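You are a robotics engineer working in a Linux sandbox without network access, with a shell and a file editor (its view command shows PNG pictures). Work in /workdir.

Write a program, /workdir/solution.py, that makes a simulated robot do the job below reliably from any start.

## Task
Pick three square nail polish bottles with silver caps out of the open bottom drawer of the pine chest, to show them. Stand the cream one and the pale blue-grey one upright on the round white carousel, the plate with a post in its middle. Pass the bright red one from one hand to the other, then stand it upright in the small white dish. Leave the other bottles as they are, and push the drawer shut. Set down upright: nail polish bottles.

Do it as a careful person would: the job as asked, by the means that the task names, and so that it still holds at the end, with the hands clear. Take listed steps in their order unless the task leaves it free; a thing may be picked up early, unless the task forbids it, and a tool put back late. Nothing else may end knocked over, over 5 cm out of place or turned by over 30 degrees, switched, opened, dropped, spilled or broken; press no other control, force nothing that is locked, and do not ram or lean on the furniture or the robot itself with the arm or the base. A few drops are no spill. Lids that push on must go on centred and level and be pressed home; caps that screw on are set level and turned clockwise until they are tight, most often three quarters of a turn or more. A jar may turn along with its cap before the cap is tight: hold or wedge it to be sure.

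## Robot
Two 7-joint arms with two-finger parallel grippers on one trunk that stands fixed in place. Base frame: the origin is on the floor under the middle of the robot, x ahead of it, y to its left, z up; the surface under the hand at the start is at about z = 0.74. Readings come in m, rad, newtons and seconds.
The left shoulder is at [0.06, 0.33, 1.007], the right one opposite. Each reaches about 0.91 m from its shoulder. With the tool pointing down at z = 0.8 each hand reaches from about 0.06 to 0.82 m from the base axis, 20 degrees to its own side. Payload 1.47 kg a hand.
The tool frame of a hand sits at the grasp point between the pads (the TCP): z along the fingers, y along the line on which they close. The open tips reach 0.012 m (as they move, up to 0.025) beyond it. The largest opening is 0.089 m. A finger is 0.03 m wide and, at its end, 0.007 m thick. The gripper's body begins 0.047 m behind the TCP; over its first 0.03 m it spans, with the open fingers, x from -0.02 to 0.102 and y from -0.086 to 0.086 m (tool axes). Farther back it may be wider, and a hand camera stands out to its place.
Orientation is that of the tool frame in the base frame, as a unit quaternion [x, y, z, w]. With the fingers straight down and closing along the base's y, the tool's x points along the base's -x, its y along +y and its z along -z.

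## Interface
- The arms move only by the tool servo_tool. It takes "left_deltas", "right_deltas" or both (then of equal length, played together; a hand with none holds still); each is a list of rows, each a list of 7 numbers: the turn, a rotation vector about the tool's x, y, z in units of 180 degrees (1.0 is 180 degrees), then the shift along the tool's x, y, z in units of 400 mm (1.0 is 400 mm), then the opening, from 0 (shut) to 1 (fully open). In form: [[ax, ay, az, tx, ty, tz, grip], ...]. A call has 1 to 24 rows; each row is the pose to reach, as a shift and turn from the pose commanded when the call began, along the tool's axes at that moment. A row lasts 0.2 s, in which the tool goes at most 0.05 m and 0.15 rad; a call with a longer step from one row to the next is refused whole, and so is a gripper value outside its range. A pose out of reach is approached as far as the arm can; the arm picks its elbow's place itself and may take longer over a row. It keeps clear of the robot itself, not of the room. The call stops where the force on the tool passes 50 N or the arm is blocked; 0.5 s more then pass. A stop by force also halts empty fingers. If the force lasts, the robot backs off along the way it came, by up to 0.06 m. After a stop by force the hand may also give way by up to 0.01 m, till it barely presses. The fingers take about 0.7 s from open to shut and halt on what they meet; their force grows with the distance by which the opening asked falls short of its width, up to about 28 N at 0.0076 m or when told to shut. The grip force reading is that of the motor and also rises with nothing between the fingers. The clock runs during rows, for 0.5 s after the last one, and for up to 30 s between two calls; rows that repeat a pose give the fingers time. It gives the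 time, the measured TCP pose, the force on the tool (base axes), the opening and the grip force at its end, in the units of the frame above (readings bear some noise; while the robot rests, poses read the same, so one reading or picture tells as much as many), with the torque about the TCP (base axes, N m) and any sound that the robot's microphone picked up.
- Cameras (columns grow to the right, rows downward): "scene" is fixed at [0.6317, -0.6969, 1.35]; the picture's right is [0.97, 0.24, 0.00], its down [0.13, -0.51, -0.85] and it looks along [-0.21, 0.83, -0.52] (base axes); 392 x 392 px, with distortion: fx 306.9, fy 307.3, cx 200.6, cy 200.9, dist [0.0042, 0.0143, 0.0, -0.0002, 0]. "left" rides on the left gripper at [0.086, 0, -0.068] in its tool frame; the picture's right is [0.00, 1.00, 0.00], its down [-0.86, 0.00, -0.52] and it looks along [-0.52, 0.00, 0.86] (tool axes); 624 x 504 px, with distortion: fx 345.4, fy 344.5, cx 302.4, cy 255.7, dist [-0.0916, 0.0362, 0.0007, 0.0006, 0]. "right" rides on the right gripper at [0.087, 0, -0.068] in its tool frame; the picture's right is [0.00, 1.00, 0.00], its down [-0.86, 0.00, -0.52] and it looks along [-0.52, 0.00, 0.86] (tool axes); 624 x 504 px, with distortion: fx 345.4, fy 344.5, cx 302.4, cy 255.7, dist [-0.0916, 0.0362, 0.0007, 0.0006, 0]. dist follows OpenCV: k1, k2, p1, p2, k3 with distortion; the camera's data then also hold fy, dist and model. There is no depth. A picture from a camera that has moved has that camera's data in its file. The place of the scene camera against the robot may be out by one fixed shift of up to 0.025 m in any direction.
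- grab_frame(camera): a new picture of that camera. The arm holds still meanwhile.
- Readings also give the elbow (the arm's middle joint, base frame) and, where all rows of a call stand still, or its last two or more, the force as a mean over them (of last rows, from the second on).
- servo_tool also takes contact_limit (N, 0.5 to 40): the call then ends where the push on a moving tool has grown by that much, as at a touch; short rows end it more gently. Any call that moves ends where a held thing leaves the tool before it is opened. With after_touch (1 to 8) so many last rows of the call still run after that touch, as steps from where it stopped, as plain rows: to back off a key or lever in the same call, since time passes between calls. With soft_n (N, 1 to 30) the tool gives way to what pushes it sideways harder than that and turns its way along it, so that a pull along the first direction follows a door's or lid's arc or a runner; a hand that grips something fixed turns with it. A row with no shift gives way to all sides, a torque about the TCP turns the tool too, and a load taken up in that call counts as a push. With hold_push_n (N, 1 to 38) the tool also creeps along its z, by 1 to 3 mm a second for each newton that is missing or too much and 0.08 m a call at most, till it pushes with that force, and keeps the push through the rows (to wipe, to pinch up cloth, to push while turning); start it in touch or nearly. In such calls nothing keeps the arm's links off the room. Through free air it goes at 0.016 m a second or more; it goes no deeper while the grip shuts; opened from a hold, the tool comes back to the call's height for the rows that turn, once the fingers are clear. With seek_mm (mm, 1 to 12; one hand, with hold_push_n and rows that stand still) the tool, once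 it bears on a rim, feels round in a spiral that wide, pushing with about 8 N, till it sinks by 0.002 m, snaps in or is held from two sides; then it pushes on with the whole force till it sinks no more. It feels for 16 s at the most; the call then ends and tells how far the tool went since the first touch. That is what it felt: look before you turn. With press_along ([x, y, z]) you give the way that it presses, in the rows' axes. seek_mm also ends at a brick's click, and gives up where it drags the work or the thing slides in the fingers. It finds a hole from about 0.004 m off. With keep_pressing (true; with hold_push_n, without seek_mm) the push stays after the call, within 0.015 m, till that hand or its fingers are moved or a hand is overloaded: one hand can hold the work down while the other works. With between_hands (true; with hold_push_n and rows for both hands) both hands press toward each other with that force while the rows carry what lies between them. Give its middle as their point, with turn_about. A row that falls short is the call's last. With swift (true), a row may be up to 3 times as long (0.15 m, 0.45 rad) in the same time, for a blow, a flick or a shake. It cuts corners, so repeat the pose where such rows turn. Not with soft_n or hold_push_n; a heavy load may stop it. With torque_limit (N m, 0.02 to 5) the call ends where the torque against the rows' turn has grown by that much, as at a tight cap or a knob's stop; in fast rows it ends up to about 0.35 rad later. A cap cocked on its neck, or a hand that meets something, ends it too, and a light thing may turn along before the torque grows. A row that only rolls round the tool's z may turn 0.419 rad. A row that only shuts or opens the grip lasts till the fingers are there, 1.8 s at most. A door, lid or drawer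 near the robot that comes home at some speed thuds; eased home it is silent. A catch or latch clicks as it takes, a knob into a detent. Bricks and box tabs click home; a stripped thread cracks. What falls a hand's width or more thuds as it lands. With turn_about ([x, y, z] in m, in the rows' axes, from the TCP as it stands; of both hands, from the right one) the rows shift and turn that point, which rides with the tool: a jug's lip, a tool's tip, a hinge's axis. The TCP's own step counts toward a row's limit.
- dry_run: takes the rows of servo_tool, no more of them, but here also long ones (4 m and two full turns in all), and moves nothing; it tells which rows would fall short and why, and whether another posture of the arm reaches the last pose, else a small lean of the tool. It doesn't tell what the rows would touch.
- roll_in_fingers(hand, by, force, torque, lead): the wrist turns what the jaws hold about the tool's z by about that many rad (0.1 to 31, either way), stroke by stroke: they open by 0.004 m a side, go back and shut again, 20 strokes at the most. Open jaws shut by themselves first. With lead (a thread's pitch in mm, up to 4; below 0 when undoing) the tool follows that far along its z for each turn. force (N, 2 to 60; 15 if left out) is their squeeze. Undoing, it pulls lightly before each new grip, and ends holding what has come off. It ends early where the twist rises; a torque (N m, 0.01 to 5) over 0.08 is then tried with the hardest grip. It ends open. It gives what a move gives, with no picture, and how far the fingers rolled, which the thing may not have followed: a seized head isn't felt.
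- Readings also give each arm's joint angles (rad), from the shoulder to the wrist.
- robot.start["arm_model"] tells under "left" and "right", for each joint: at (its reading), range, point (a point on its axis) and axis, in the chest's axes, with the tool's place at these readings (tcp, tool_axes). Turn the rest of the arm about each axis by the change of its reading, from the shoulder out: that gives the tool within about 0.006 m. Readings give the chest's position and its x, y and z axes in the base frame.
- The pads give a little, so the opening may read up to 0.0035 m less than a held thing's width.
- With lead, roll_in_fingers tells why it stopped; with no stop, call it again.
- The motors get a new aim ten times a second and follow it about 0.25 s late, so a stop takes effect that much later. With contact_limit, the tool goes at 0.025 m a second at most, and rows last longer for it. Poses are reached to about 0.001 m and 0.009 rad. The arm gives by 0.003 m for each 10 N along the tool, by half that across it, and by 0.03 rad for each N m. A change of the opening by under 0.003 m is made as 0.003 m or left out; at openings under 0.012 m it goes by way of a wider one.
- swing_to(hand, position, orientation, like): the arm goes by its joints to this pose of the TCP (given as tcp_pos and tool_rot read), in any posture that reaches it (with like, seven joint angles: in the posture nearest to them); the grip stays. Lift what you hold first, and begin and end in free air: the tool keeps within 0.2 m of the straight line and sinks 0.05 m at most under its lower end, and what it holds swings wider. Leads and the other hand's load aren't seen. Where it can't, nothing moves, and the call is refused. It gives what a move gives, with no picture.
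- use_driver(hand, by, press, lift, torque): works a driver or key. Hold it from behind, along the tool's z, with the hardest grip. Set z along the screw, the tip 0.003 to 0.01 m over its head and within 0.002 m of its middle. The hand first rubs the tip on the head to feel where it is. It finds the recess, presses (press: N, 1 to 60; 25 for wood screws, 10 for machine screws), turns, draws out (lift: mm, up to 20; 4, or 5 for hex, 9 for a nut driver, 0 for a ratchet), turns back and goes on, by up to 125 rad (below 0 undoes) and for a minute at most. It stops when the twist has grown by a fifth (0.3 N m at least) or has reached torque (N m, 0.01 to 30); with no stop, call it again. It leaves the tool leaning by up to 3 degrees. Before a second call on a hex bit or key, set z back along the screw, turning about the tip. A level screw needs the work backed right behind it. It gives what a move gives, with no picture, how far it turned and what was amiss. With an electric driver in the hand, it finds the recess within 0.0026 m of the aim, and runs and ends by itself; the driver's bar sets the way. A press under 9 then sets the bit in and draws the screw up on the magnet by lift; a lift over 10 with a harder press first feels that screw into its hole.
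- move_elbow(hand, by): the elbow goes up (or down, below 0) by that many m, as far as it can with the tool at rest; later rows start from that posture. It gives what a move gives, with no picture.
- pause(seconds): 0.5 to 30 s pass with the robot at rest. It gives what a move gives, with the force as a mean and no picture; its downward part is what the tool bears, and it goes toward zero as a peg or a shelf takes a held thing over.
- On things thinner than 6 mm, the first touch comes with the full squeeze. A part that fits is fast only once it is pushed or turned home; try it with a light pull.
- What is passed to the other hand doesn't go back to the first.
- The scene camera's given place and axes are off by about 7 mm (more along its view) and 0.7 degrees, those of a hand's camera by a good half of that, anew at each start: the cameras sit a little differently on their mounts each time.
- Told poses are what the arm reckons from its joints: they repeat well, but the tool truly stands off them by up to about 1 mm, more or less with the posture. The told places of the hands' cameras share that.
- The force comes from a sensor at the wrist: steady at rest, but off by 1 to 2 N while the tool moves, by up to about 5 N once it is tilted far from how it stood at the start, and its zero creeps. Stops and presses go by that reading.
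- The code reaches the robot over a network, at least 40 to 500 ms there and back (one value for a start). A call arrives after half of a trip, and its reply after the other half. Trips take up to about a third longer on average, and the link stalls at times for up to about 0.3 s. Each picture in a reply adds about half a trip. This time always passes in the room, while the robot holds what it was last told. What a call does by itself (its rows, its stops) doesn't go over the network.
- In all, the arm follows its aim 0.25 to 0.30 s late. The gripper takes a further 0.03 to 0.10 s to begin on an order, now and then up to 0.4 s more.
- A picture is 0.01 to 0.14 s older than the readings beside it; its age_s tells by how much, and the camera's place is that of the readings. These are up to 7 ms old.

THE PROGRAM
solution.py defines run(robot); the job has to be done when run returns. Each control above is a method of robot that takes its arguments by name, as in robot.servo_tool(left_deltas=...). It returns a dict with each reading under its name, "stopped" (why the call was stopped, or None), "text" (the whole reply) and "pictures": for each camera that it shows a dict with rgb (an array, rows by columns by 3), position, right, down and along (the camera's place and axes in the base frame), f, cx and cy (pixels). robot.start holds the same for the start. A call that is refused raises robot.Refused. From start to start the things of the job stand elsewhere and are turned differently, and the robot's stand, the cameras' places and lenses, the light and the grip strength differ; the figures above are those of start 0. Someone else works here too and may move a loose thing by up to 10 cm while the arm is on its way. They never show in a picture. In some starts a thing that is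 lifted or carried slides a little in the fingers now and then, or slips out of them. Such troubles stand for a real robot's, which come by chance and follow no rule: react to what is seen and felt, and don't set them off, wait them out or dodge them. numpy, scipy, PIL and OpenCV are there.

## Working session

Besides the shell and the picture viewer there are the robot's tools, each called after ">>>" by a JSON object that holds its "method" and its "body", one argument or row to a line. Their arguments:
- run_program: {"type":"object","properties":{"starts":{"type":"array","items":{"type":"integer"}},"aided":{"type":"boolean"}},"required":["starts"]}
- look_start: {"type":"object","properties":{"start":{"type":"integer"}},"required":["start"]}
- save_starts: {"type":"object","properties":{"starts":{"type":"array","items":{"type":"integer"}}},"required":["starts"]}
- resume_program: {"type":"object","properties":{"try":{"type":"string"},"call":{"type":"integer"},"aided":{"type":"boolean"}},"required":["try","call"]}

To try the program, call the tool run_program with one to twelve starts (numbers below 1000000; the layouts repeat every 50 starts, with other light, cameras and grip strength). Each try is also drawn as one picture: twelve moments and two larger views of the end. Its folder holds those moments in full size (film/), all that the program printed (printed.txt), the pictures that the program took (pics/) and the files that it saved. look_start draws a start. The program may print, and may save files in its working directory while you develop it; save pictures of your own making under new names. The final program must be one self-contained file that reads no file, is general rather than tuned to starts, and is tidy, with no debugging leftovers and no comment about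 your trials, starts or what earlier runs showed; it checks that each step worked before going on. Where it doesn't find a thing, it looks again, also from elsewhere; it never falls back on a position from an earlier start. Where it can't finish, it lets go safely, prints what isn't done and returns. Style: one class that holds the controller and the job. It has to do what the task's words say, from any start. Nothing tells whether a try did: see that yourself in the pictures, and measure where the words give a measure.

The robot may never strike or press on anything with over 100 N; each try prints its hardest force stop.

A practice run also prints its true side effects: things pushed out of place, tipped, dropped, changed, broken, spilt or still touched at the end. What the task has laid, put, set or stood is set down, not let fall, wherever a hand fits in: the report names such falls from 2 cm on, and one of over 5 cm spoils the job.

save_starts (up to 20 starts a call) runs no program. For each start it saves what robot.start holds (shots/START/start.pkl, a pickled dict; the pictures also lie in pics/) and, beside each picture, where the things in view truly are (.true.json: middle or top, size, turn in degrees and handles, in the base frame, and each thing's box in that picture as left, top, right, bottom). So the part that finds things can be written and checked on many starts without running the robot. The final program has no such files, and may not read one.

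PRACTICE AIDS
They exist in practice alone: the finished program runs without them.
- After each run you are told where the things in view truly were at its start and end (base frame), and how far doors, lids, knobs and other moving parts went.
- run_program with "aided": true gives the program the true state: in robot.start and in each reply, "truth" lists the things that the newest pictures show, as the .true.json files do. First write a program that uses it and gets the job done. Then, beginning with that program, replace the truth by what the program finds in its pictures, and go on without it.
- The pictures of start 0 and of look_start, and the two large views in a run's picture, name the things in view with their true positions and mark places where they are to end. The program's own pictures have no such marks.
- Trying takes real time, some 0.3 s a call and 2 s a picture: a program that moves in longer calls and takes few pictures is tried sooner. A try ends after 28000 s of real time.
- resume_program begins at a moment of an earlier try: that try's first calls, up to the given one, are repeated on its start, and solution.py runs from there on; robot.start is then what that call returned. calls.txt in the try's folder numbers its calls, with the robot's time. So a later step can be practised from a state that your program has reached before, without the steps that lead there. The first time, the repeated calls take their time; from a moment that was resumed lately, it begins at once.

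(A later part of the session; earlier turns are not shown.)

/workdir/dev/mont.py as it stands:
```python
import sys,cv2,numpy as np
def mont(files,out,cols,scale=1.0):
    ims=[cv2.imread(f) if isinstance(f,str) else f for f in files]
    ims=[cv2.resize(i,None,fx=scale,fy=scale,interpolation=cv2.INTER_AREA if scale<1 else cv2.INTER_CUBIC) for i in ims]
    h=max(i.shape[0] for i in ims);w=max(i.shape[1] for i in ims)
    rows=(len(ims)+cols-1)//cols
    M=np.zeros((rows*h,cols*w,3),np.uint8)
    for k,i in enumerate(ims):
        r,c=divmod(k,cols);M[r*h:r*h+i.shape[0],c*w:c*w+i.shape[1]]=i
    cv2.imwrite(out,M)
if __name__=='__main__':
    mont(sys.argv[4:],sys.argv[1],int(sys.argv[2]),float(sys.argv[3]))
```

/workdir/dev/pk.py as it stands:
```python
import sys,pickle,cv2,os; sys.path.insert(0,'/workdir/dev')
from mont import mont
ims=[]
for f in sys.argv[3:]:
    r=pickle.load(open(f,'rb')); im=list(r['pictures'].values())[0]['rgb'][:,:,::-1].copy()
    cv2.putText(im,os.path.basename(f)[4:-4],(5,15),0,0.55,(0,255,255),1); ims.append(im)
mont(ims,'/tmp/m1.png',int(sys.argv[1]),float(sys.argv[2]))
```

```bash
cd /workdir; for s in 1 4 14 3; do echo "== $s"; sed -n 9,22p runs/007_start$s/printed.txt | cut -c1-235; done; grep -h "out of reach\|heard" runs/007_*/printed.txt | cut -c1-60,150-400
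```

```text
== 1
 10.9 left [0.7   0.174 0.99 ] err [-0.3 -0.3 -0.9] 0.2  F [-0.2, 0.2, 0.5] w 0.0259 0.1 [0.782, 0.4, -0.6, 1.689, 0.169, 0.698, -2.983] []
 12.4 left [0.76  0.174 0.925] err [ 0.1  0.  -0.1] 0.3  F [-0.3, 0.2, 0.6] w 0.0259 0.1 [0.497, 0.632, -0.333, 1.473, 0.134, 0.644, -2.965] []
 14.5 left [0.76  0.174 0.885] err [ 0.  -0.9 25.4] 0.2 stopped in row 7 (left hand): the force on the tool changed by as much as was asked; the commanded pose now li F [-0.7, -0.2, 1.1] w 0.0259 0.1 [0.452, 0.639, -0.271, 1.496, 0.077
 15.7 left [0.76  0.173 0.91 ] err [0. 0. 0.] 0.0  F [-0.2, 0.3, 0.4] w 0.0 21.9 [0.452, 0.639, -0.269, 1.496, 0.079, 0.6, -2.93] []
      EVENT 0 left [29.6  0.6 77.8] tilt 0 yaw -78.0 
 17.6 left [0.76  0.174 0.97 ] err [-0.3  1.  -0.1] 0.1  F [0.2, 0.4, -0.1] w 0.0 21.7 [0.436, 0.578, -0.26, 1.414, 0.058, 0.744, -2.929] []
      EVENT 0 world [766. 174. 827.] tilt 0 yaw -78.0 
 19.2 left [0.71  0.174 1.025] err [-0.7  1.1 -0.8] 0.1  F [-0.5, 0.2, -0.3] w 0.0 21.9 [0.494, 0.358, -0.276, 1.581, -0.014, 0.792, -2.88] []
 22.6 left [0.363 0.273 1.025] err [ 0.2  2.1 -0.7] 0.1  F [-0.2, 0.7, -0.1] w 0.0 22.1 [0.52, -0.915, -0.119, 2.7, -0.456, 1.073, -2.199] []
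 24.6 left [0.363 0.273 0.862] err [-0.3  1.  -0.5] 0.2  F [-0.8, 0.6, 0.1] w 0.0 21.7 [0.347, -0.62, -0.136, 3.025, -0.737, 0.463, -1.948] []
 27.5 left [0.363 0.273 0.837] err [-0.9  1.   0.3] 0.3  F [-0.5, 0.1, 0.1] w 0.0 22.4 [0.251, -0.501, -0.084, 3.035, -0.857, 0.328, -1.841] []
 28.7 left [0.363 0.273 0.837] err [-0.9  1.   0.3] 0.3  F [-0.7, 0.2, 0.1] w 0.0348 0.0 [0.251, -0.501, -0.084, 3.035, -0.857, 0.328, -1.841] []
 30.5 left [0.363 0.273 0.887] err [-0.4  1.4  0.4] 0.3  F [-0.4, -0.2, 0.4] w 0.0348 0.0 [0.41, -0.723, -0.162, 2.998, -0.661, 0.59, -2.018] []
 32.3 left [0.363 0.273 1.   ] err [-0.6  1.6  0. ] 0.3  F [-0.3, 0.2, 0.3] w 0.0348 0.1 [0.525, -0.915, -0.143, 2.765, -0.485, 1.011, -2.168] []
== 4
 11.8 left [0.65  0.024 0.99 ] err [-0.2  0.4  0.9] 0.1  F [-0.6, -0.3, 0.5] w 0.0261 0.1 [0.988, 0.433, -0.548, 1.616, 0.014, 0.763, -2.625] []
 13.5 left [0.71  0.024 0.925] err [0.2 0.8 0.6] 0.3  F [-0.7, -0.6, 0.5] w 0.0261 0.1 [0.817, 0.679, -0.454, 1.422, 0.113, 0.703, -2.705] []
 16.0 left [0.71  0.024 0.885] err [ 0.2  0.4 24.2] 0.1 stopped in row 7 (left hand): the force on the tool changed by as much as was asked; the commanded pose now li F [-1.1, 0.1, 1.5] w 0.0261 0.4 [0.812, 0.696, -0.44, 1.44, 0.11, 0.
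 17.1 left [0.71  0.024 0.909] err [ 0.   0.1 -0.2] 0.0  F [-0.6, -0.2, 0.4] w 0.0 22.9 [0.81, 0.696, -0.44, 1.44, 0.11, 0.668, -2.697] []
      EVENT 0 left [29.  -0.3 76.5] tilt 0 yaw -78.0 
 19.4 left [0.71  0.024 0.97 ] err [0.1 0.1 0.3] 0.1  F [-0.5, -0.4, 0.5] w 0.0 22.7 [0.799, 0.635, -0.438, 1.353, 0.077, 0.808, -2.693] []
      EVENT 0 world [716.  24. 827.] tilt 0 yaw -78.0 
 21.2 left [0.66  0.024 1.025] err [-0.4  0.4  0.2] 0.1  F [-0.4, -0.3, 0.5] w 0.0 22.9 [0.901, 0.431, -0.468, 1.499, -0.021, 0.866, -2.623] []
 24.9 left [0.313 0.123 1.025] err [-0.1 -0.5 -0.4] 0.3  F [-0.5, -0.8, 0.3] w 0.0 22.9 [1.194, -0.665, -0.178, 2.513, -0.572, 1.258, -1.569] []
 27.1 left [0.313 0.123 0.862] err [-0.2 -0.1 -1.2] 0.3  F [-0.8, -0.5, 0.3] w 0.0 22.6 [1.121, -0.398, -0.25, 2.803, -0.801, 0.745, -1.299] []
 30.4 left [0.313 0.123 0.837] err [-0.2 -0.3 -0.3] 0.3  F [-0.7, -0.3, 0.6] w 0.0 23.2 [1.094, -0.312, -0.248, 2.817, -0.867, 0.656, -1.227] []
 31.7 left [0.313 0.123 0.837] err [-0.2 -0.3 -0.4] 0.3  F [-0.7, -0.3, 0.6] w 0.0347 0.1 [1.094, -0.312, -0.248, 2.817, -0.869, 0.654, -1.227] []
 33.6 left [0.313 0.123 0.887] err [ 0.1 -0.8 -0.2] 0.2  F [-1.0, -0.2, 0.3] w 0.0347 0.1 [1.162, -0.475, -0.264, 2.775, -0.756, 0.843, -1.351] []
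 35.5 left [0.313 0.123 1.   ] err [-0.9 -1.   0.3] 0.2  F [-0.5, -0.2, 0.3] w 0.0347 0.0 [1.196, -0.654, -0.192, 2.571, -0.593, 1.196, -1.538] []
== 14
 10.8 left [0.65  0.225 0.99 ] err [-0.7 -0.5 -0.1] 0.2  F [0.1, 0.3, 0.2] w 0.026 0.0 [0.668, 0.157, -0.494, 1.963, -0.009, 0.613, -2.937] []
 12.6 left [0.71  0.225 0.925] err [ 0.   0.  -0.1] 0.2  F [-0.1, 0.4, -0.1] w 0.026 0.0 [0.476, 0.426, -0.337, 1.794, 0.11, 0.513, -3.026] []
 14.6 left [0.71  0.225 0.885] err [ 0.3 -0.3 24.8] 0.1 stopped in row 7 (left hand): the force on the tool changed by as much as was asked; the commanded pose now li F [0.0, 0.4, 0.6] w 0.026 0.2 [0.323, 0.433, -0.166, 1.806, -0.021, 
 15.6 left [0.71  0.225 0.909] err [ 0.   0.  -0.1] 0.1  F [0.3, 0.2, 0.1] w 0.0 22.8 [0.323, 0.433, -0.166, 1.808, -0.019, 0.476, -2.937] []
      EVENT 0 left [29.4  0.5 77.1] tilt 0 yaw -78.0 
 17.8 left [0.71  0.225 0.97 ] err [-0.3  0.1  0.4] 0.2  F [0.3, 0.1, 0.0] w 0.0 22.4 [0.316, 0.354, -0.159, 1.738, -0.035, 0.623, -2.936] []
      EVENT 0 world [716. 225. 827.] tilt 0 yaw -78.0 
 19.4 left [0.66  0.225 1.025] err [-1.2  0.  -0.1] 0.2  F [0.2, -0.2, 0.0] w 0.0 22.7 [0.344, 0.141, -0.157, 1.864, -0.091, 0.712, -2.89] []
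 22.8 left [0.313 0.323 1.025] err [-0.7  1.1 -1.4] 0.2  F [0.1, 0.2, 0.0] w 0.0 22.5 [0.284, -1.218, -0.042, 2.827, -0.311, 1.182, -2.463] []
 25.1 left [0.313 0.323 0.862] err [ 0.1  0.7 -1.4] 0.1  F [0.2, 0.3, -0.1] w 0.0 22.7 [0.88, -1.511, -0.953, 3.163, -1.375, 1.367, -1.838] []
 27.2 left [0.313 0.323 0.837] err [ 2.   0.4 10.8] 0.5  F [-0.1, 0.2, 0.0] w 0.0 23.0 [1.051, -1.78, -1.169, 3.159, -1.592, 1.693, -1.798] ['left hand out of reach, approached as far as the arm can: row 7 (row 7: joint 4 at its end (1
 28.4 left [0.315 0.324 0.847] err [0.  0.  0.1] 0.0  F [-0.2, 0.1, -0.1] w 0.0349 0.0 [1.051, -1.78, -1.168, 3.159, -1.592, 1.693, -1.798] []
 30.2 left [0.315 0.324 0.897] err [-0.4 -0.5  0.5] 0.2  F [0.0, 0.2, 0.1] w 0.0349 0.0 [1.159, -1.728, -0.852, 3.067, -1.302, 1.705, -1.768] []
 31.8 left [0.313 0.323 1.   ] err [-1.  -0.7  0.1] 0.2  F [-0.3, 0.2, -0.6] w 0.0349 0.0 [1.34, -1.564, -0.511, 2.794, -0.99, 1.812, -1.751] []
== 3
 10.6 left [0.65  0.124 0.99 ] err [-0.4 -0.3 -0.1] 0.2  F [-0.7, -0.5, -0.1] w 0.0255 0.0 [0.475, 0.236, -0.108, 1.833, -0.209, 0.677, -2.628] []
 12.3 left [0.71  0.124 0.925] err [-0.4 -0.2 -0.1] 0.2  F [-0.6, -0.6, 0.4] w 0.0255 0.0 [0.445, 0.492, -0.129, 1.658, -0.148, 0.588, -2.69] []
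 15.3 left [0.71  0.124 0.885] err [ 0.1 -0.2  0.5] 0.2  F [-0.5, -0.6, 0.3] w 0.0255 0.1 [0.44, 0.546, -0.127, 1.693, -0.162, 0.499, -2.667] []
 16.3 left [0.71  0.124 0.885] err [ 0.1 -0.2  0.4] 0.2  F [-0.8, -0.9, 0.4] w 0.0185 27.8 [0.44, 0.546, -0.126, 1.693, -0.162, 0.499, -2.667] []
      EVENT 0 left [19.   0.2 55.1] tilt 1 yaw -78.0 
      EVENT 1 left [-14.   -7.9  69.5] tilt 0 yaw -84.0 
      EVENT 2 left [ -2.  -48.9  63.9] tilt 0 yaw -90.0 
 19.0 left [0.71  0.124 0.97 ] err [-0.1 -0.5  0.8] 0.2  F [-0.8, -0.5, -0.8] w 0.0185 27.4 [0.421, 0.443, -0.096, 1.595, -0.157, 0.698, -2.698] []
      EVENT 1 world [752. 116. 828.] tilt 0 yaw -84.0 
      EVENT 2 world [739.  75. 828.] tilt 0 yaw -90.0 
 20.7 left [0.66  0.124 1.025] err [-0.5 -0.8  0.1] 0.2  F [-0.5, -0.5, -0.4] w 0.0185 28.1 [0.45, 0.239, -0.087, 1.724, -0.19, 0.777, -2.66] []
 24.1 left [0.313 0.223 1.025] err [-0.4  0.1 -0.9] 0.1  F [-0.5, -1.0, -0.5] w 0.0185 27.9 [0.576, -0.99, 0.082, 2.724, -0.316, 1.173, -2.073] []
 26.1 left [0.313 0.223 0.862] err [ 0.2 -0.1 -0.3] 0.1  F [0.2, -1.0, -0.1] w 0.0185 27.6 [0.48, -0.768, 0.129, 3.091, -0.468, 0.597, -1.847] []
 28.9 left [0.313 0.223 0.837] err [0.3 0.2 5.3] 0.1 stopped in row 10 (left hand): the force on the tool changed by as much as was asked; the commanded pose now l F [-0.6, -0.6, 1.3] w 0.0185 28.1 [0.422, -0.684, 0.166, 3.11, -0.52, 0
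126.7 left [0.817 0.112 0.901] err [-14.1  -0.8   0.3] 0.3 scommanded pose now l F [-3.1, 1.5, 2.0] w 0.0 21.4 [-0.164, 0.864, 0.651, 1.421, -1.635, 0.518, -1.717] ['heard: thud']
151.9 left [0.767 0.112 0.901] err [-14.6  -0.6  -0.2] 0.2 scommanded pose now l F [-3.5, -0.1, 2.0] w 0.0 22.1 [0.094, 0.621, 0.237, 1.642, -1.532, 0.307, -1.532] ['heard: thud']
 27.2 left [0.313 0.323 0.837] err [ 2.   0.4 10.8] 0.5  F [nd out of reach, approached as far as the arm can: row 7 (row 7: joint 4 at its end (1 is at the shoulder); short by 0.004 m and 0.0 rad)']
128.9 left [0.767 0.062 0.901] err [-14.4   0.1   0.5] 0.5 scommanded pose now l F [-4.8, 0.3, 1.6] w 0.0 21.6 [-2.379, -0.707, 2.634, 1.648, -0.764, 0.08, -1.895] ['heard: thud']
137.1 left [ 0.767 -0.038  0.901] err [-14.3  -0.5   1. ] 0.he commanded pose now l F [-4.3, 0.4, 2.2] w 0.0 21.7 [0.377, 0.82, 0.243, 1.321, -1.304, 0.546, -1.649] ['heard: thud']
131.3 left [0.767 0.062 0.901] err [-14.8   0.6   0.5] 0.3 scommanded pose now l F [-1.9, 0.6, 1.2] w 0.0 15.5 [0.037, 0.703, 0.457, 1.566, -1.574, 0.49, -1.55] ['heard: thud']
```

```bash
cd /workdir; for s in 1 3 4 7 10 14; do echo "== $s"; grep -B1 "EVENT . \(left\|right\).*same frame" runs/007_start$s/printed.txt | grep EVENT | cut -c1-90 | tr '\n' ';'; echo; grep -o "w 0.01[0-9]* [0-9.]*\|w 0.03[23][0-9]* [0-9.]*" runs/007_start$s/printed.txt | awk '{printf "%s/%d ",$2*1000,$3}'; echo; done; cd runs; python3 ../dev/pk.py 3 1 007_start{1,4,14}/look0[34]* 007_start10/look*ho0* 007_start10/look*scene* 007_start10/look*dish*
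```

```text
== 1
      EVENT 2 right [-0.2  0.3  9.1] tilt 1 yaw -170.0 (same frame);      EVENT 3 right [-17.1  -0.6  23.9] tilt 0 yaw -76.0 (same frame);
18.5/26 18.5/26 18.5/26 18.5/26 18.5/26 18.5/27 18.5/26 18.5/27 18.5/26 18.5/26 18.5/27 33.3/26 33.3/27 33.3/26 33.3/26 
== 3
      EVENT 3 right [-16.3  -0.   22.4] tilt 0 yaw 175.0 (same frame);
18.5/27 18.5/27 18.5/28 18.5/27 18.5/27 18.5/28 18.5/28 18.5/27 18.5/27 18.5/28 18.5/28 18.5/26 18.5/27 18.5/28 18.5/27 18.5/28 18.5/28 33.3/28 33.3/28 33.3/28 33.3/27 
== 4
      EVENT 3 right [-16.5   0.1  22.8] tilt 0 yaw 15.0 (same frame);
18.3/27 18.3/28 18.3/28 18.3/27 18.3/27 18.3/28 18.7/28 18.3/28 18.3/27 18.3/28 18.3/27 33.1/27 33.1/27 33.1/28 33.1/27 
== 7
      EVENT 1 right [-17.5  -0.1  24.2] tilt 0 yaw 43.0 (same frame);
17.9/21 17.9/20 17.9/20 17.9/21 17.9/20 17.9/21 18.9/20 18.9/21 18.9/21 18.9/21 18.9/21 18.9/20 18.9/20 18.4/20 18.4/20 18.4/20 18.4/20 33.1/20 33.1/21 33.1/20 33.1/20 
== 10
      EVENT 3 right [-16.9  -1.2  21.8] tilt 0 yaw 155.0 (same frame);
18.3/27 18.3/27 18.3/27 18/27 18/28 18/27 18.3/28 18.3/28 18.3/28 18.3/28 18.3/27 18.3/28 18.3/27 18.3/27 18.3/28 18.3/28 18.3/28 33.3/27 33.3/27 33.3/27 33.3/27 
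== 14
      EVENT 1 right [ 0.9 -0.8 12.4] tilt 1 yaw -170.0 ;      EVENT 2 right [-29.5   1.1  31.9] tilt 0 yaw 8.0 (same frame);      EVENT 2 right [-18.3  -0.3  24.6] tilt 0 yaw 8.0 (same frame);
18.5/28 18.5/28 18.5/27 18.5/27 18.5/28 18.5/27 18.5/27 18.5/27 18.5/27 18.5/28 18.5/27 33.2/28 33.2/27 33.2/27 33.2/27 
```

View /tmp/m1.png

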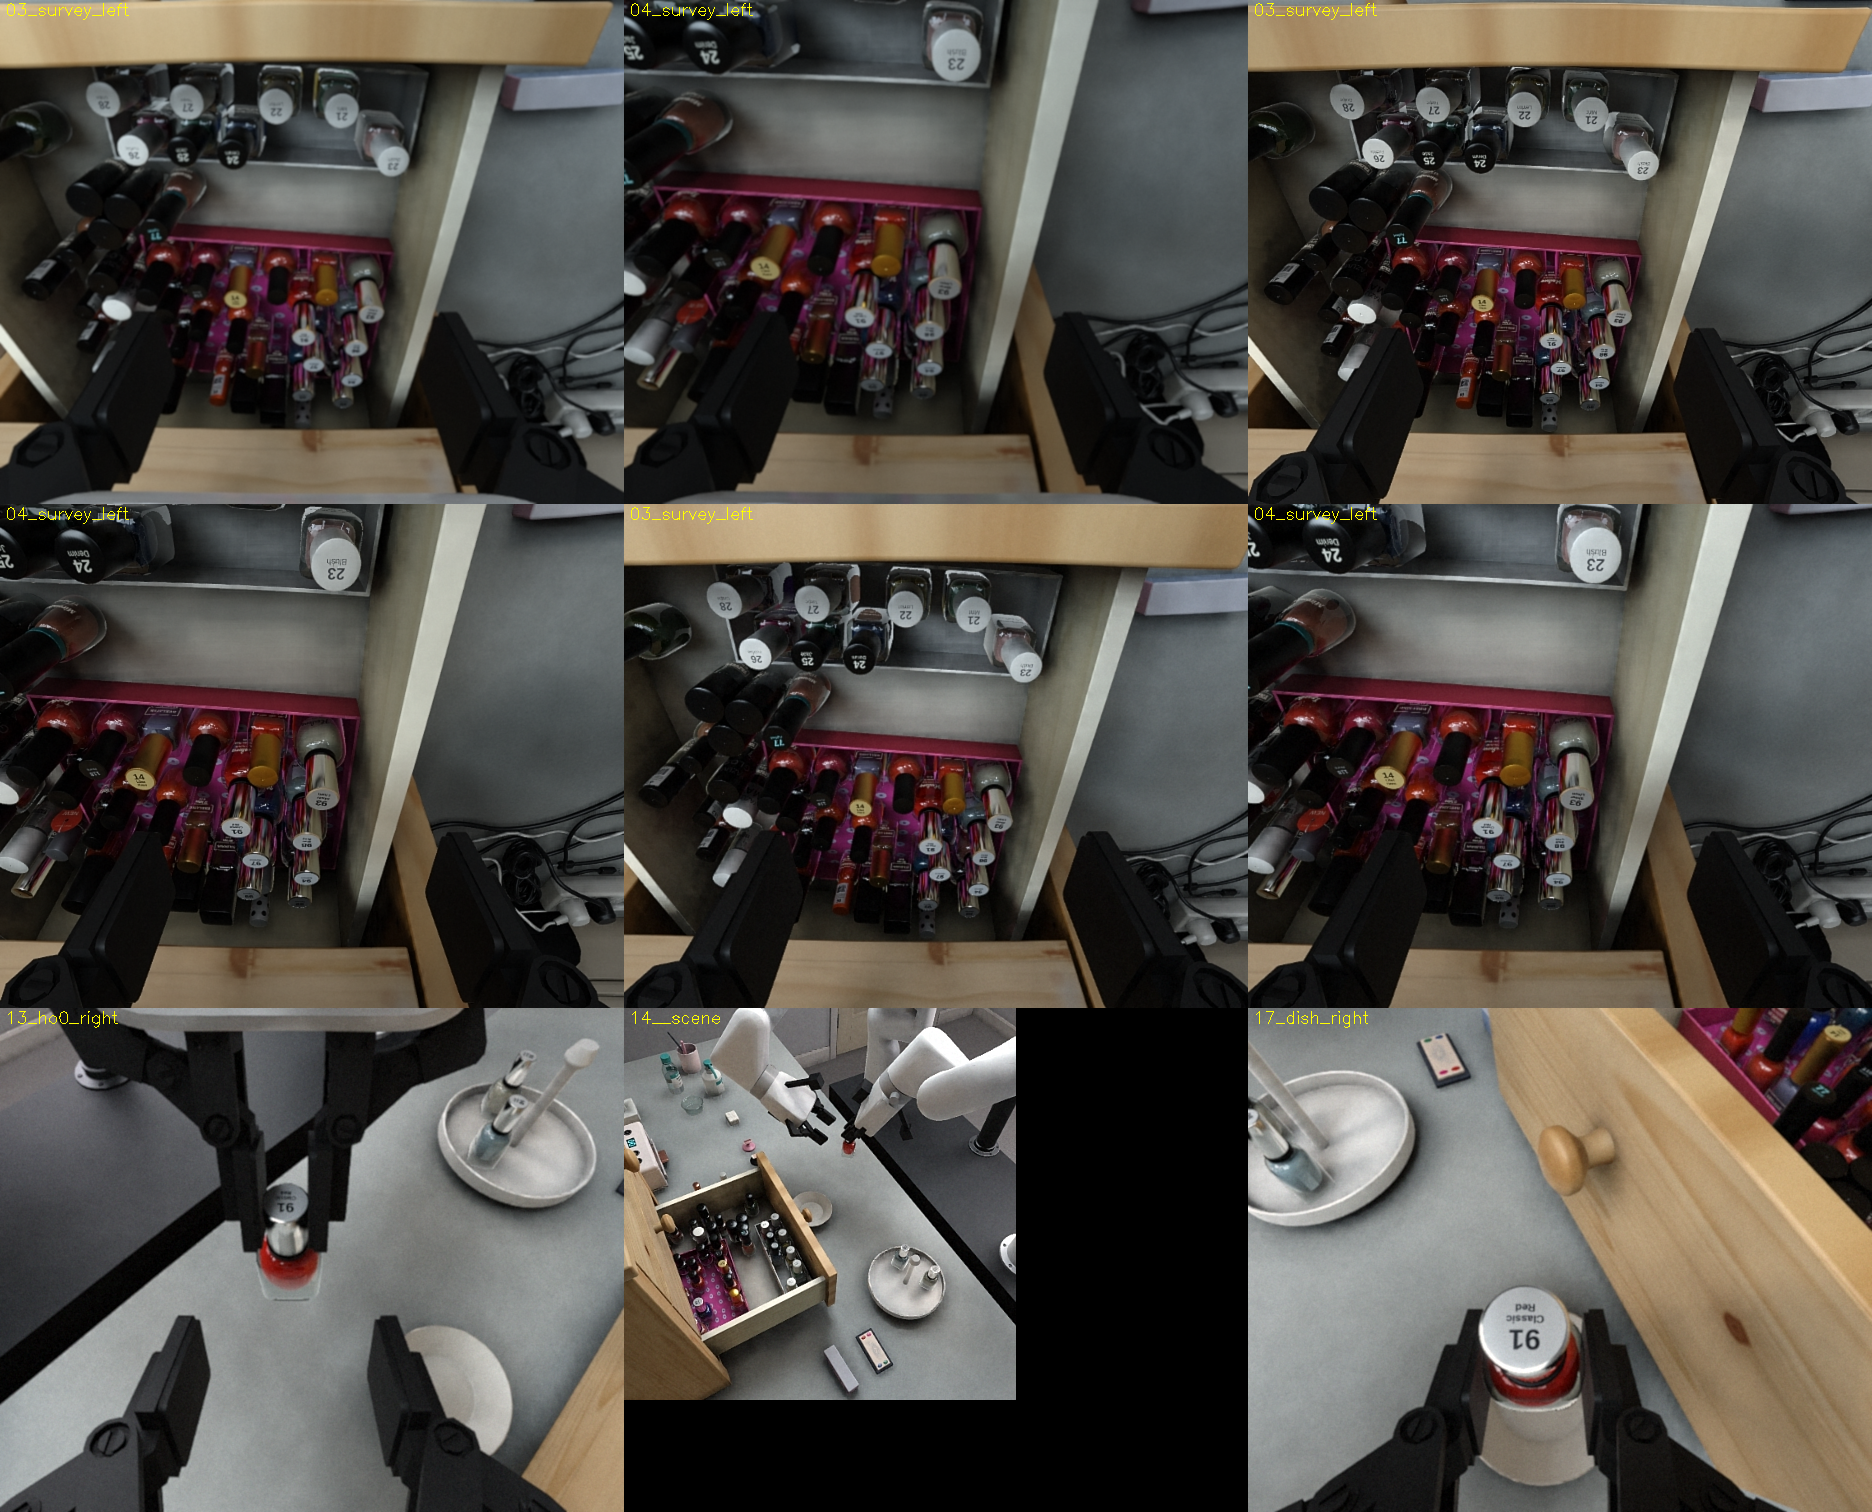

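```bash
cd /workdir; ls; ls dev runs shots; cat dev/base.py dev/e5.py
```

```text
dev
pics
runs
shots
solution.py
start0
dev:
base.py
e1.py
e2.py
e3.py
e4.py
e5.py
geo.py
kin.py
mont.py
pk.py
summ.py

runs:
002_start1
003_start2
004_start0
005_start0
006_start0
007_start1
007_start10
007_start14
007_start3
007_start4
007_start7

shots:
0
1
10
11
12
13
14
15
16
17
18
19
2
3
4
5
6
7
8
9
import numpy as np, json, pickle, time
from scipy.spatial.transform import Rotation as Rot, Slerp
import cv2
UP=np.array([0,0,1.])
def tool(tilt=0., yaw=0., spin=0.):
    R0 = Rot.from_quat([0, 1, 0, 0])
    return (Rot.from_euler('z', yaw, degrees=True) * Rot.from_euler('y', -tilt, degrees=True) * R0 * Rot.from_euler('z', spin, degrees=True))

class Dev:
    def __init__(s, robot):
        s.r = robot; s.st = dict(robot.start); s.grip = {h: min(1, s.st[h+'_width']/0.0887) for h in ('left','right')}
        s.cmd={h:s.pose(h) for h in s.grip}; s.n=0; s.truth=robot.start.get('truth')
    def upd(s, rep):
        s.st.update(rep); s.truth=rep.get('truth',s.truth); return rep
    def pose(s, h):
        return np.array(s.st[h+'_tcp_pos']), Rot.from_quat(s.st[h+'_tool_rot'])
    def send(s,h,poses,**kw):
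        p0,R0=s.cmd[h]
        rows=[list((R0.inv()*R).as_rotvec()/np.pi)+list(R0.inv().apply(p-p0)/0.4)+[s.grip[h]] for p,R in poses]
        rep=s.upd(s.r.servo_tool(**{h+'_deltas':rows},**kw))
        p1,R1=s.pose(h); p,R=poses[-1]
        e=np.linalg.norm(p1-p); a=(R1.inv()*R).magnitude()
        ok=not rep['stopped'] and e<0.005 and a<0.04
        s.cmd[h]=(p,R) if ok else (p1,R1)
        ex=[l for l in rep['text'].split('\n') if not l.startswith(('left_','right_','chest','time_s','stopped in')) and 'joints allow' not in l]
        print('%5.1f'%rep['time_s'],h,np.round(p,3),'err',np.round((p1-p)*1000,1),round(np.degrees(a),1),(rep['stopped'] or '')[:110],'F',rep.get(h+'_ft_force'),'w',rep.get(h+'_width'),rep.get(h+'_finger_force'),rep[h+'_joint angles'],ex)
        s.watch(h)
        return ok
    def move(s,h,p,R=None,g=None,step=0.035,astep=0.12,**kw):
        if g is not None: s.grip[h]=g
        p0,R0=s.cmd[h]; p=np.array(p,float); R=R0 if R is None else R
        rv=(R0.inv()*R).as_rotvec()
        n=int(max(1,np.ceil(np.linalg.norm(p-p0)/step),np.ceil(np.linalg.norm(rv)/astep)))
        w=np.array([0.4]+[1]*n+[0.4]) if n>1 else np.ones(1); f=np.cumsum(w)/w.sum()
        poses=[(p0+t*(p-p0),R0*Rot.from_rotvec(rv*t)) for t in f]
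        for k in range(0,len(poses),24):
            if not s.send(h,poses[k:k+24],**kw): return False
        return True
    def jaws(s,h,w):
        s.grip[h]=min(1,w/0.0887); s.send(h,[s.cmd[h]])
    def look(s, cam, name=None):
        rep = s.upd(s.r.grab_frame(camera=cam)); s.n += 1
        rep['st']={k:v for k,v in s.st.items() if k.startswith(('left','right','time'))}
        pickle.dump(rep, open(f'look{s.n:02d}_{name or ""}_{cam}.pkl','wb'))
        return rep
    def watch(s,h):
        T=s.truth; bs=[t for t in T if t['name']=='nail polish bottle'][:3]+[t for t in T if t['name']=='trinket dish']
        if not hasattr(s,'last'): s.last={}
        for i,t in enumerate(bs):
            c=np.array(t['centre']); key=('world',c,t['tilt'])
            for hh in('left','right'):
                p,R=s.pose(hh); l=R.inv().apply(c-p)
                if np.linalg.norm(l)<0.09 and s.st[hh+'_finger_force']>5: key=(hh,l,t['tilt']); break
            o=s.last.get(i)
            if o is None or o[0]!=key[0] or np.linalg.norm(o[1]-key[1])>0.0025 or abs(o[2]-key[2])>3:
                print('      EVENT',i,key[0],np.round(key[1]*1000,1),'tilt',t['tilt'],'yaw',t['yaw'],'(same frame)' if o and o[0]==key[0] else ''); s.last[i]=key
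def run(robot):
    d = Dev(robot)
    get=lambda n:[t for t in d.truth if t['name']==n]
    H=np.array(get('bottom drawer')[0]['handles'][0]); car=np.array(get('polish carousel')[0]['top'])
    L,Rr='left','right'; Z=lambda a:Rot.from_euler('z',a,degrees=True)
    d.move(Rr,[0.33,-0.28,1.10],tool()); d.look(Rr,'table')
    d.move(L,[0.34,car[1]-0.05,1.08],tool(0,15)); d.look(L,'table')
    d.move(L,[H[0]+0.12,H[1]+0.07,0.99],tool(5)); d.look(L,'survey')
    d.move(L,[H[0]+0.17,H[1]+0.11,0.95],tool(10)); d.look(L,'survey')
    for i in range(3):
        t=get('nail polish bottle')[i]; b=np.array([*t['centre'][:2],t['foot_top_z'][1]+0.0225])
        R=tool([25,27,30][i]); e=0.015
        tcp=b-R.apply([0,0,0.025-e])+[-0.002,0,0]
        d.move(L,[tcp[0]-0.06,tcp[1],0.99],R,g=0.026/0.0887)
        d.move(L,tcp+[0,0,0.04],R); d.look(L,'hover')
        d.move(L,tcp,R,step=0.005,contact_limit=5)
        d.jaws(L,0)
        d.move(L,tcp+[0,0,0.085],R,step=0.012)
        d.move(L,tcp+[-0.05,0,0.14],R); d.look(L,'lift')
        drop=tcp[2]-0.801; off=tcp-b
        if i<2:
            Y=Z(20); goal=car+Y.apply([-0.03,0.038*(1 if i==0 else -1),0])
            at=np.r_[goal[:2]+Y.apply(off)[:2],goal[2]+drop]
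            d.move(L,[at[0],at[1],tcp[2]+0.14],Y*R)
            d.move(L,at+[0,0,0.02],Y*R); d.look(L,'low')
            d.move(L,at-[0,0,0.005],Y*R,step=0.003,contact_limit=3)
            d.jaws(L,0.035)
            d.move(L,d.cmd[L][0]+[0,0,0.05],Y*R,step=0.015)
            d.move(L,[at[0],at[1],1.0],Y*R)
        else:
            foot=np.array([0.33,-0.07,0.86]); Y=Z(-45)
            at=np.r_[foot[:2]+Y.apply(off)[:2],foot[2]+drop]
            d.move(L,[at[0]+0.04,at[1],tcp[2]+0.14],Y*R)
            d.move(L,at,Y*R)
            R2=tool(-55,-45); g=foot+[0,0,0.025]; t2=g-R2.apply([0,0,0.025-0.013])
            d.move(Rr,t2+R2.apply([0,0,-0.07]),R2,g=0.06/0.0887); d.look(Rr,'ho0'); d.look('scene'); d.look(L,'ho')
            d.move(Rr,t2,R2,step=0.01,contact_limit=5)
            d.jaws(Rr,0); d.jaws(L,0.04)
            d.move(L,at+(Y*R).apply([0,0,-0.06]),Y*R,step=0.015); d.look(Rr,'ho3')
            d.move(L,[0.35,0.2,1.05],tool(20,0))
            dish=np.array(get('trinket dish')[0]['centre'])
            hd=100 if dish[0]<H[0]-0.14 else 65
            Y2=Z(hd-135)
            at=np.r_[dish[:2],0.748]+Y2.apply(t2-foot)
            d.move(Rr,at+[0,0,0.10],Y2*R2); d.look(Rr,'dish')
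            d.move(Rr,at+[0,0,0.015],Y2*R2)
            d.move(Rr,at-[0,0,0.005],Y2*R2,step=0.003,contact_limit=3)
            d.jaws(Rr,0.05)
            d.move(Rr,d.cmd[Rr][0]+(Y2*R2).apply([0,0,-0.06]),Y2*R2,step=0.015); d.look(Rr,'placed')
            d.move(Rr,d.cmd[Rr][0]+[0,0,0.15],Y2*R2); d.move(Rr,[0.33,-0.28,1.10],tool(0,0))
    R=tool(50); tip=np.array([H[0]+0.021-0.0096,H[1]+0.06,0.885]); t=tip-R.apply([0,0,0.025])
    d.move(L,t+[-0.03,0,0.12],R,g=0); d.move(L,t+[-0.015,0,0],R)
    d.move(L,t+[0.01,0,0],R,step=0.003,contact_limit=2)
    for x in (0.12,0.24): d.move(L,t+[x,0,0],R,step=0.006)
    d.move(L,t+[0.27,0,0],R,step=0.002,contact_limit=10)
    d.move(L,d.cmd[L][0]+[-0.15,0,0.1],tool(30),g=1); d.look(L,'end')
```

```bash
cd /workdir; cat dev/geo.py dev/kin.py dev/mont.py dev/pk.py dev/summ.py
```

```text
import numpy as np, cv2, json, pickle
from scipy.spatial.transform import Rotation as Rot
from scipy.optimize import least_squares
def load(path):
    c=json.load(open(path+'.json')); c={k:(np.array(v) if isinstance(v,list) else v) for k,v in c.items()}
    c['rgb']=cv2.imread(path+'.png')[:,:,::-1].copy(); return c
def KR(c,corr=None):
    K=np.array([[c['f'],0,c['cx']],[0,c['fy'],c['cy']],[0,0,1]]); R=np.array([c['right'],c['down'],c['along']]).T; p=np.array(c['position'])
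    if corr is not None:
        p=p+R@corr[:3]; R=R@Rot.from_rotvec(corr[3:6]).as_matrix()
    return K,R,p
def proj(c,P,corr=None):
    K,R,p=KR(c,corr); Q=(np.atleast_2d(P)-p)@R
    return cv2.projectPoints(Q.astype(float),np.zeros(3),np.zeros(3),K,np.array(c['dist'],float))[0][:,0]
def ray(c,uv,corr=None):
    K,R,p=KR(c,corr); n=cv2.undistortPoints(np.atleast_2d(uv).astype(float)[:,None],K,np.array(c['dist'],float))[:,0]
    return p,np.c_[n,np.ones(len(n))]@R.T
def onplane(c,uv,ax,val,corr=None):
    p,d=ray(c,uv,corr); return p+d*((val-p[ax])/d[:,ax])[:,None]
def tri(obs,corr=None):
    A=np.zeros((3,3));b=np.zeros(3)
    for c,uv in obs:
        p,d=ray(c,uv,corr); d=d[0]/np.linalg.norm(d[0]); M=np.eye(3)-np.outer(d,d);A+=M;b+=M@p
    X=np.linalg.solve(A,b); return X,[np.round(proj(c,X,corr)[0]-uv,1) for c,uv in obs]
def rectify(c,origin,ex,ey,W,H,res,corr=None):
    u,v=np.meshgrid(np.arange(W),np.arange(H)); P=np.array(origin)+u.reshape(-1,1)*res*np.array(ex)+v.reshape(-1,1)*res*np.array(ey)
    uv=proj(c,P,corr).reshape(H,W,2).astype(np.float32)
    return cv2.remap(c['rgb'],uv[...,0],uv[...,1],cv2.INTER_CUBIC)
import numpy as np,pickle,sys
sys.path.insert(0,'/workdir/dev')
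from scipy.spatial.transform import Rotation as Rot
from scipy.optimize import least_squares
from base import tool
st=pickle.load(open('/workdir/shots/0/start.pkl','rb')); M=st['arm_model']; CH=np.array([0,0,1.007])
def fk(h,q):
    m=M[h]; R=np.eye(3); t=np.zeros(3); pts=[]
    for a,p,q0,qi in zip(m['axis'],m['point'],m['at'],q):
        p=np.array(p); pts.append(R@p+t+CH); Ri=Rot.from_rotvec(np.array(a)/np.linalg.norm(a)*(qi-q0)).as_matrix(); t=t+R@(p-Ri@p); R=R@Ri
    return R@np.array(m['tcp'])+t+CH, R@np.array(m['tool_axes']).T, pts
def ik(h,p,R,q0=None):
    q0=np.array(M[h]['at'] if q0 is None else q0); P0,R0,_=fk(h,q0); R0=Rot.from_matrix(R0); q=q0
    for t in np.linspace(0,1,7)[1:]:
        pt=P0+t*(np.array(p)-P0); Rt=R0*Rot.from_rotvec((R0.inv()*R).as_rotvec()*t)
        def f(q):
            a,b,_=fk(h,q); return np.r_[(a-pt)*5,Rot.from_matrix(Rt.as_matrix().T@b).as_rotvec(),0.05*q[2]]
        r=least_squares(f,q,max_nfev=30); q=r.x
    q[6]=(q[6]+np.pi)%(2*np.pi)-np.pi
    return q,np.linalg.norm(r.fun[:6])
def show(n,h,p,R,q0=None):
    q,e=ik(h,p,R,q0); rg=np.array(M[h]['range']); mg=np.minimum(q-rg[:,0],rg[:,1]-q)
    print(n,np.round(p,3),np.round(q,2),'err %.3f'%e,'margin %.2f j%d'%(mg.min(),mg.argmin()+1),'wrist',np.round(fk(h,q)[2][5],2)); return q
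if __name__=='__main__':
    for hx,hy in[(0.555,-0.098),(0.555,0.103),(0.505,0.153),(0.605,0)]:
        show('survey','left',[hx+0.13,hy+0.09,0.99],tool(10))
        show('A20','left',[hx+0.206,hy+0.122,1.03],tool(20))
        show('B25','left',[hx+0.242,hy+0.114,0.96],tool(25))
    for h in(-45,-55,-65):
        for foot in([0.30,-0.08,0.80],[0.33,-0.05,0.80]):
            show('hoL%d'%h,'left',np.array(foot)+[0,0,0.085],tool(30,h))
            q=show('hoR','right',np.array(foot)+[0,0,0.035],tool(-55,h))
    for dish in([0.25,-0.3],[0.3,-0.37],[0.2,-0.2],[0.27,0.02],[0.34,0.05],[0.49,-0.09],[0.4,-0.26]):
        for h in(30,60,90,120): show('dish%d'%h,'right',dish+[0.78],tool(-55,h-180),q)
import sys,cv2,numpy as np
def mont(files,out,cols,scale=1.0):
    ims=[cv2.imread(f) if isinstance(f,str) else f for f in files]
    ims=[cv2.resize(i,None,fx=scale,fy=scale,interpolation=cv2.INTER_AREA if scale<1 else cv2.INTER_CUBIC) for i in ims]
    h=max(i.shape[0] for i in ims);w=max(i.shape[1] for i in ims)
    rows=(len(ims)+cols-1)//cols
    M=np.zeros((rows*h,cols*w,3),np.uint8)
    for k,i in enumerate(ims):
        r,c=divmod(k,cols);M[r*h:r*h+i.shape[0],c*w:c*w+i.shape[1]]=i
    cv2.imwrite(out,M)
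if __name__=='__main__':
    mont(sys.argv[4:],sys.argv[1],int(sys.argv[2]),float(sys.argv[3]))
import sys,pickle,cv2,os; sys.path.insert(0,'/workdir/dev')
from mont import mont
ims=[]
for f in sys.argv[3:]:
    r=pickle.load(open(f,'rb')); im=list(r['pictures'].values())[0]['rgb'][:,:,::-1].copy()
    cv2.putText(im,os.path.basename(f)[4:-4],(5,15),0,0.55,(0,255,255),1); ims.append(im)
mont(ims,'/tmp/m1.png',int(sys.argv[1]),float(sys.argv[2]))
import json,glob,pickle,sys,numpy as np
for s in sorted(int(d.split('/')[1]) for d in glob.glob('shots/*')):
    t=json.load(open(f'shots/{s}/pics/000_scene.true.json'))['things']
    st=pickle.load(open(f'shots/{s}/start.pkl','rb'))
    print('==',s,st['left_tcp_pos'],st['right_tcp_pos'],st['chest position'],st['chest axes'][0], st['pictures']['scene']['position'])
    for o in t:
        if o['name']=='brush cap' or (o['name']=='nail polish bottle' and o['size'][0]<0.03): continue
        print('   ',{k:v for k,v in o.items() if k not in('box','moves','shut_open','tilt')})
```

View /workdir/start0/pics/000_scene.png

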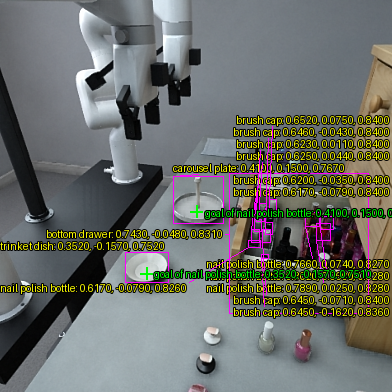

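```bash
cd /workdir; ls runs/007_start3 runs/007_start3/pics | head -60; python3 dev/pk.py 3 1.0 runs/007_start3/look0[1-6]*.pkl
```

```text
runs/007_start3:
calls.txt
film
film.png
look01_table_right.pkl
look02_table_left.pkl
look03_survey_left.pkl
look04_survey_left.pkl
look05_hover_left.pkl
look06_lift_left.pkl
look07_low_left.pkl
look08_hover_left.pkl
look09_lift_left.pkl
look10_low_left.pkl
look11_hover_left.pkl
look12_lift_left.pkl
look13_ho0_right.pkl
look14__scene.pkl
look15_ho_left.pkl
look16_ho3_right.pkl
look17_dish_right.pkl
look18_placed_right.pkl
look19_end_left.pkl
pics
printed.txt
solution.py

runs/007_start3/pics:
000_left.json
000_left.png
000_right.json
000_right.png
000_scene.json
000_scene.png
002_right.json
002_right.png
004_left.json
004_left.png
007_left.json
007_left.png
009_left.json
009_left.png
013_left.json
013_left.png
019_left.json
019_left.png
023_left.json
023_left.png
032_left.json
032_left.png
038_left.json
038_left.png
042_left.json
042_left.png
051_left.json
051_left.png
057_left.json
057_left.png
062_right.json
062_right.png
```

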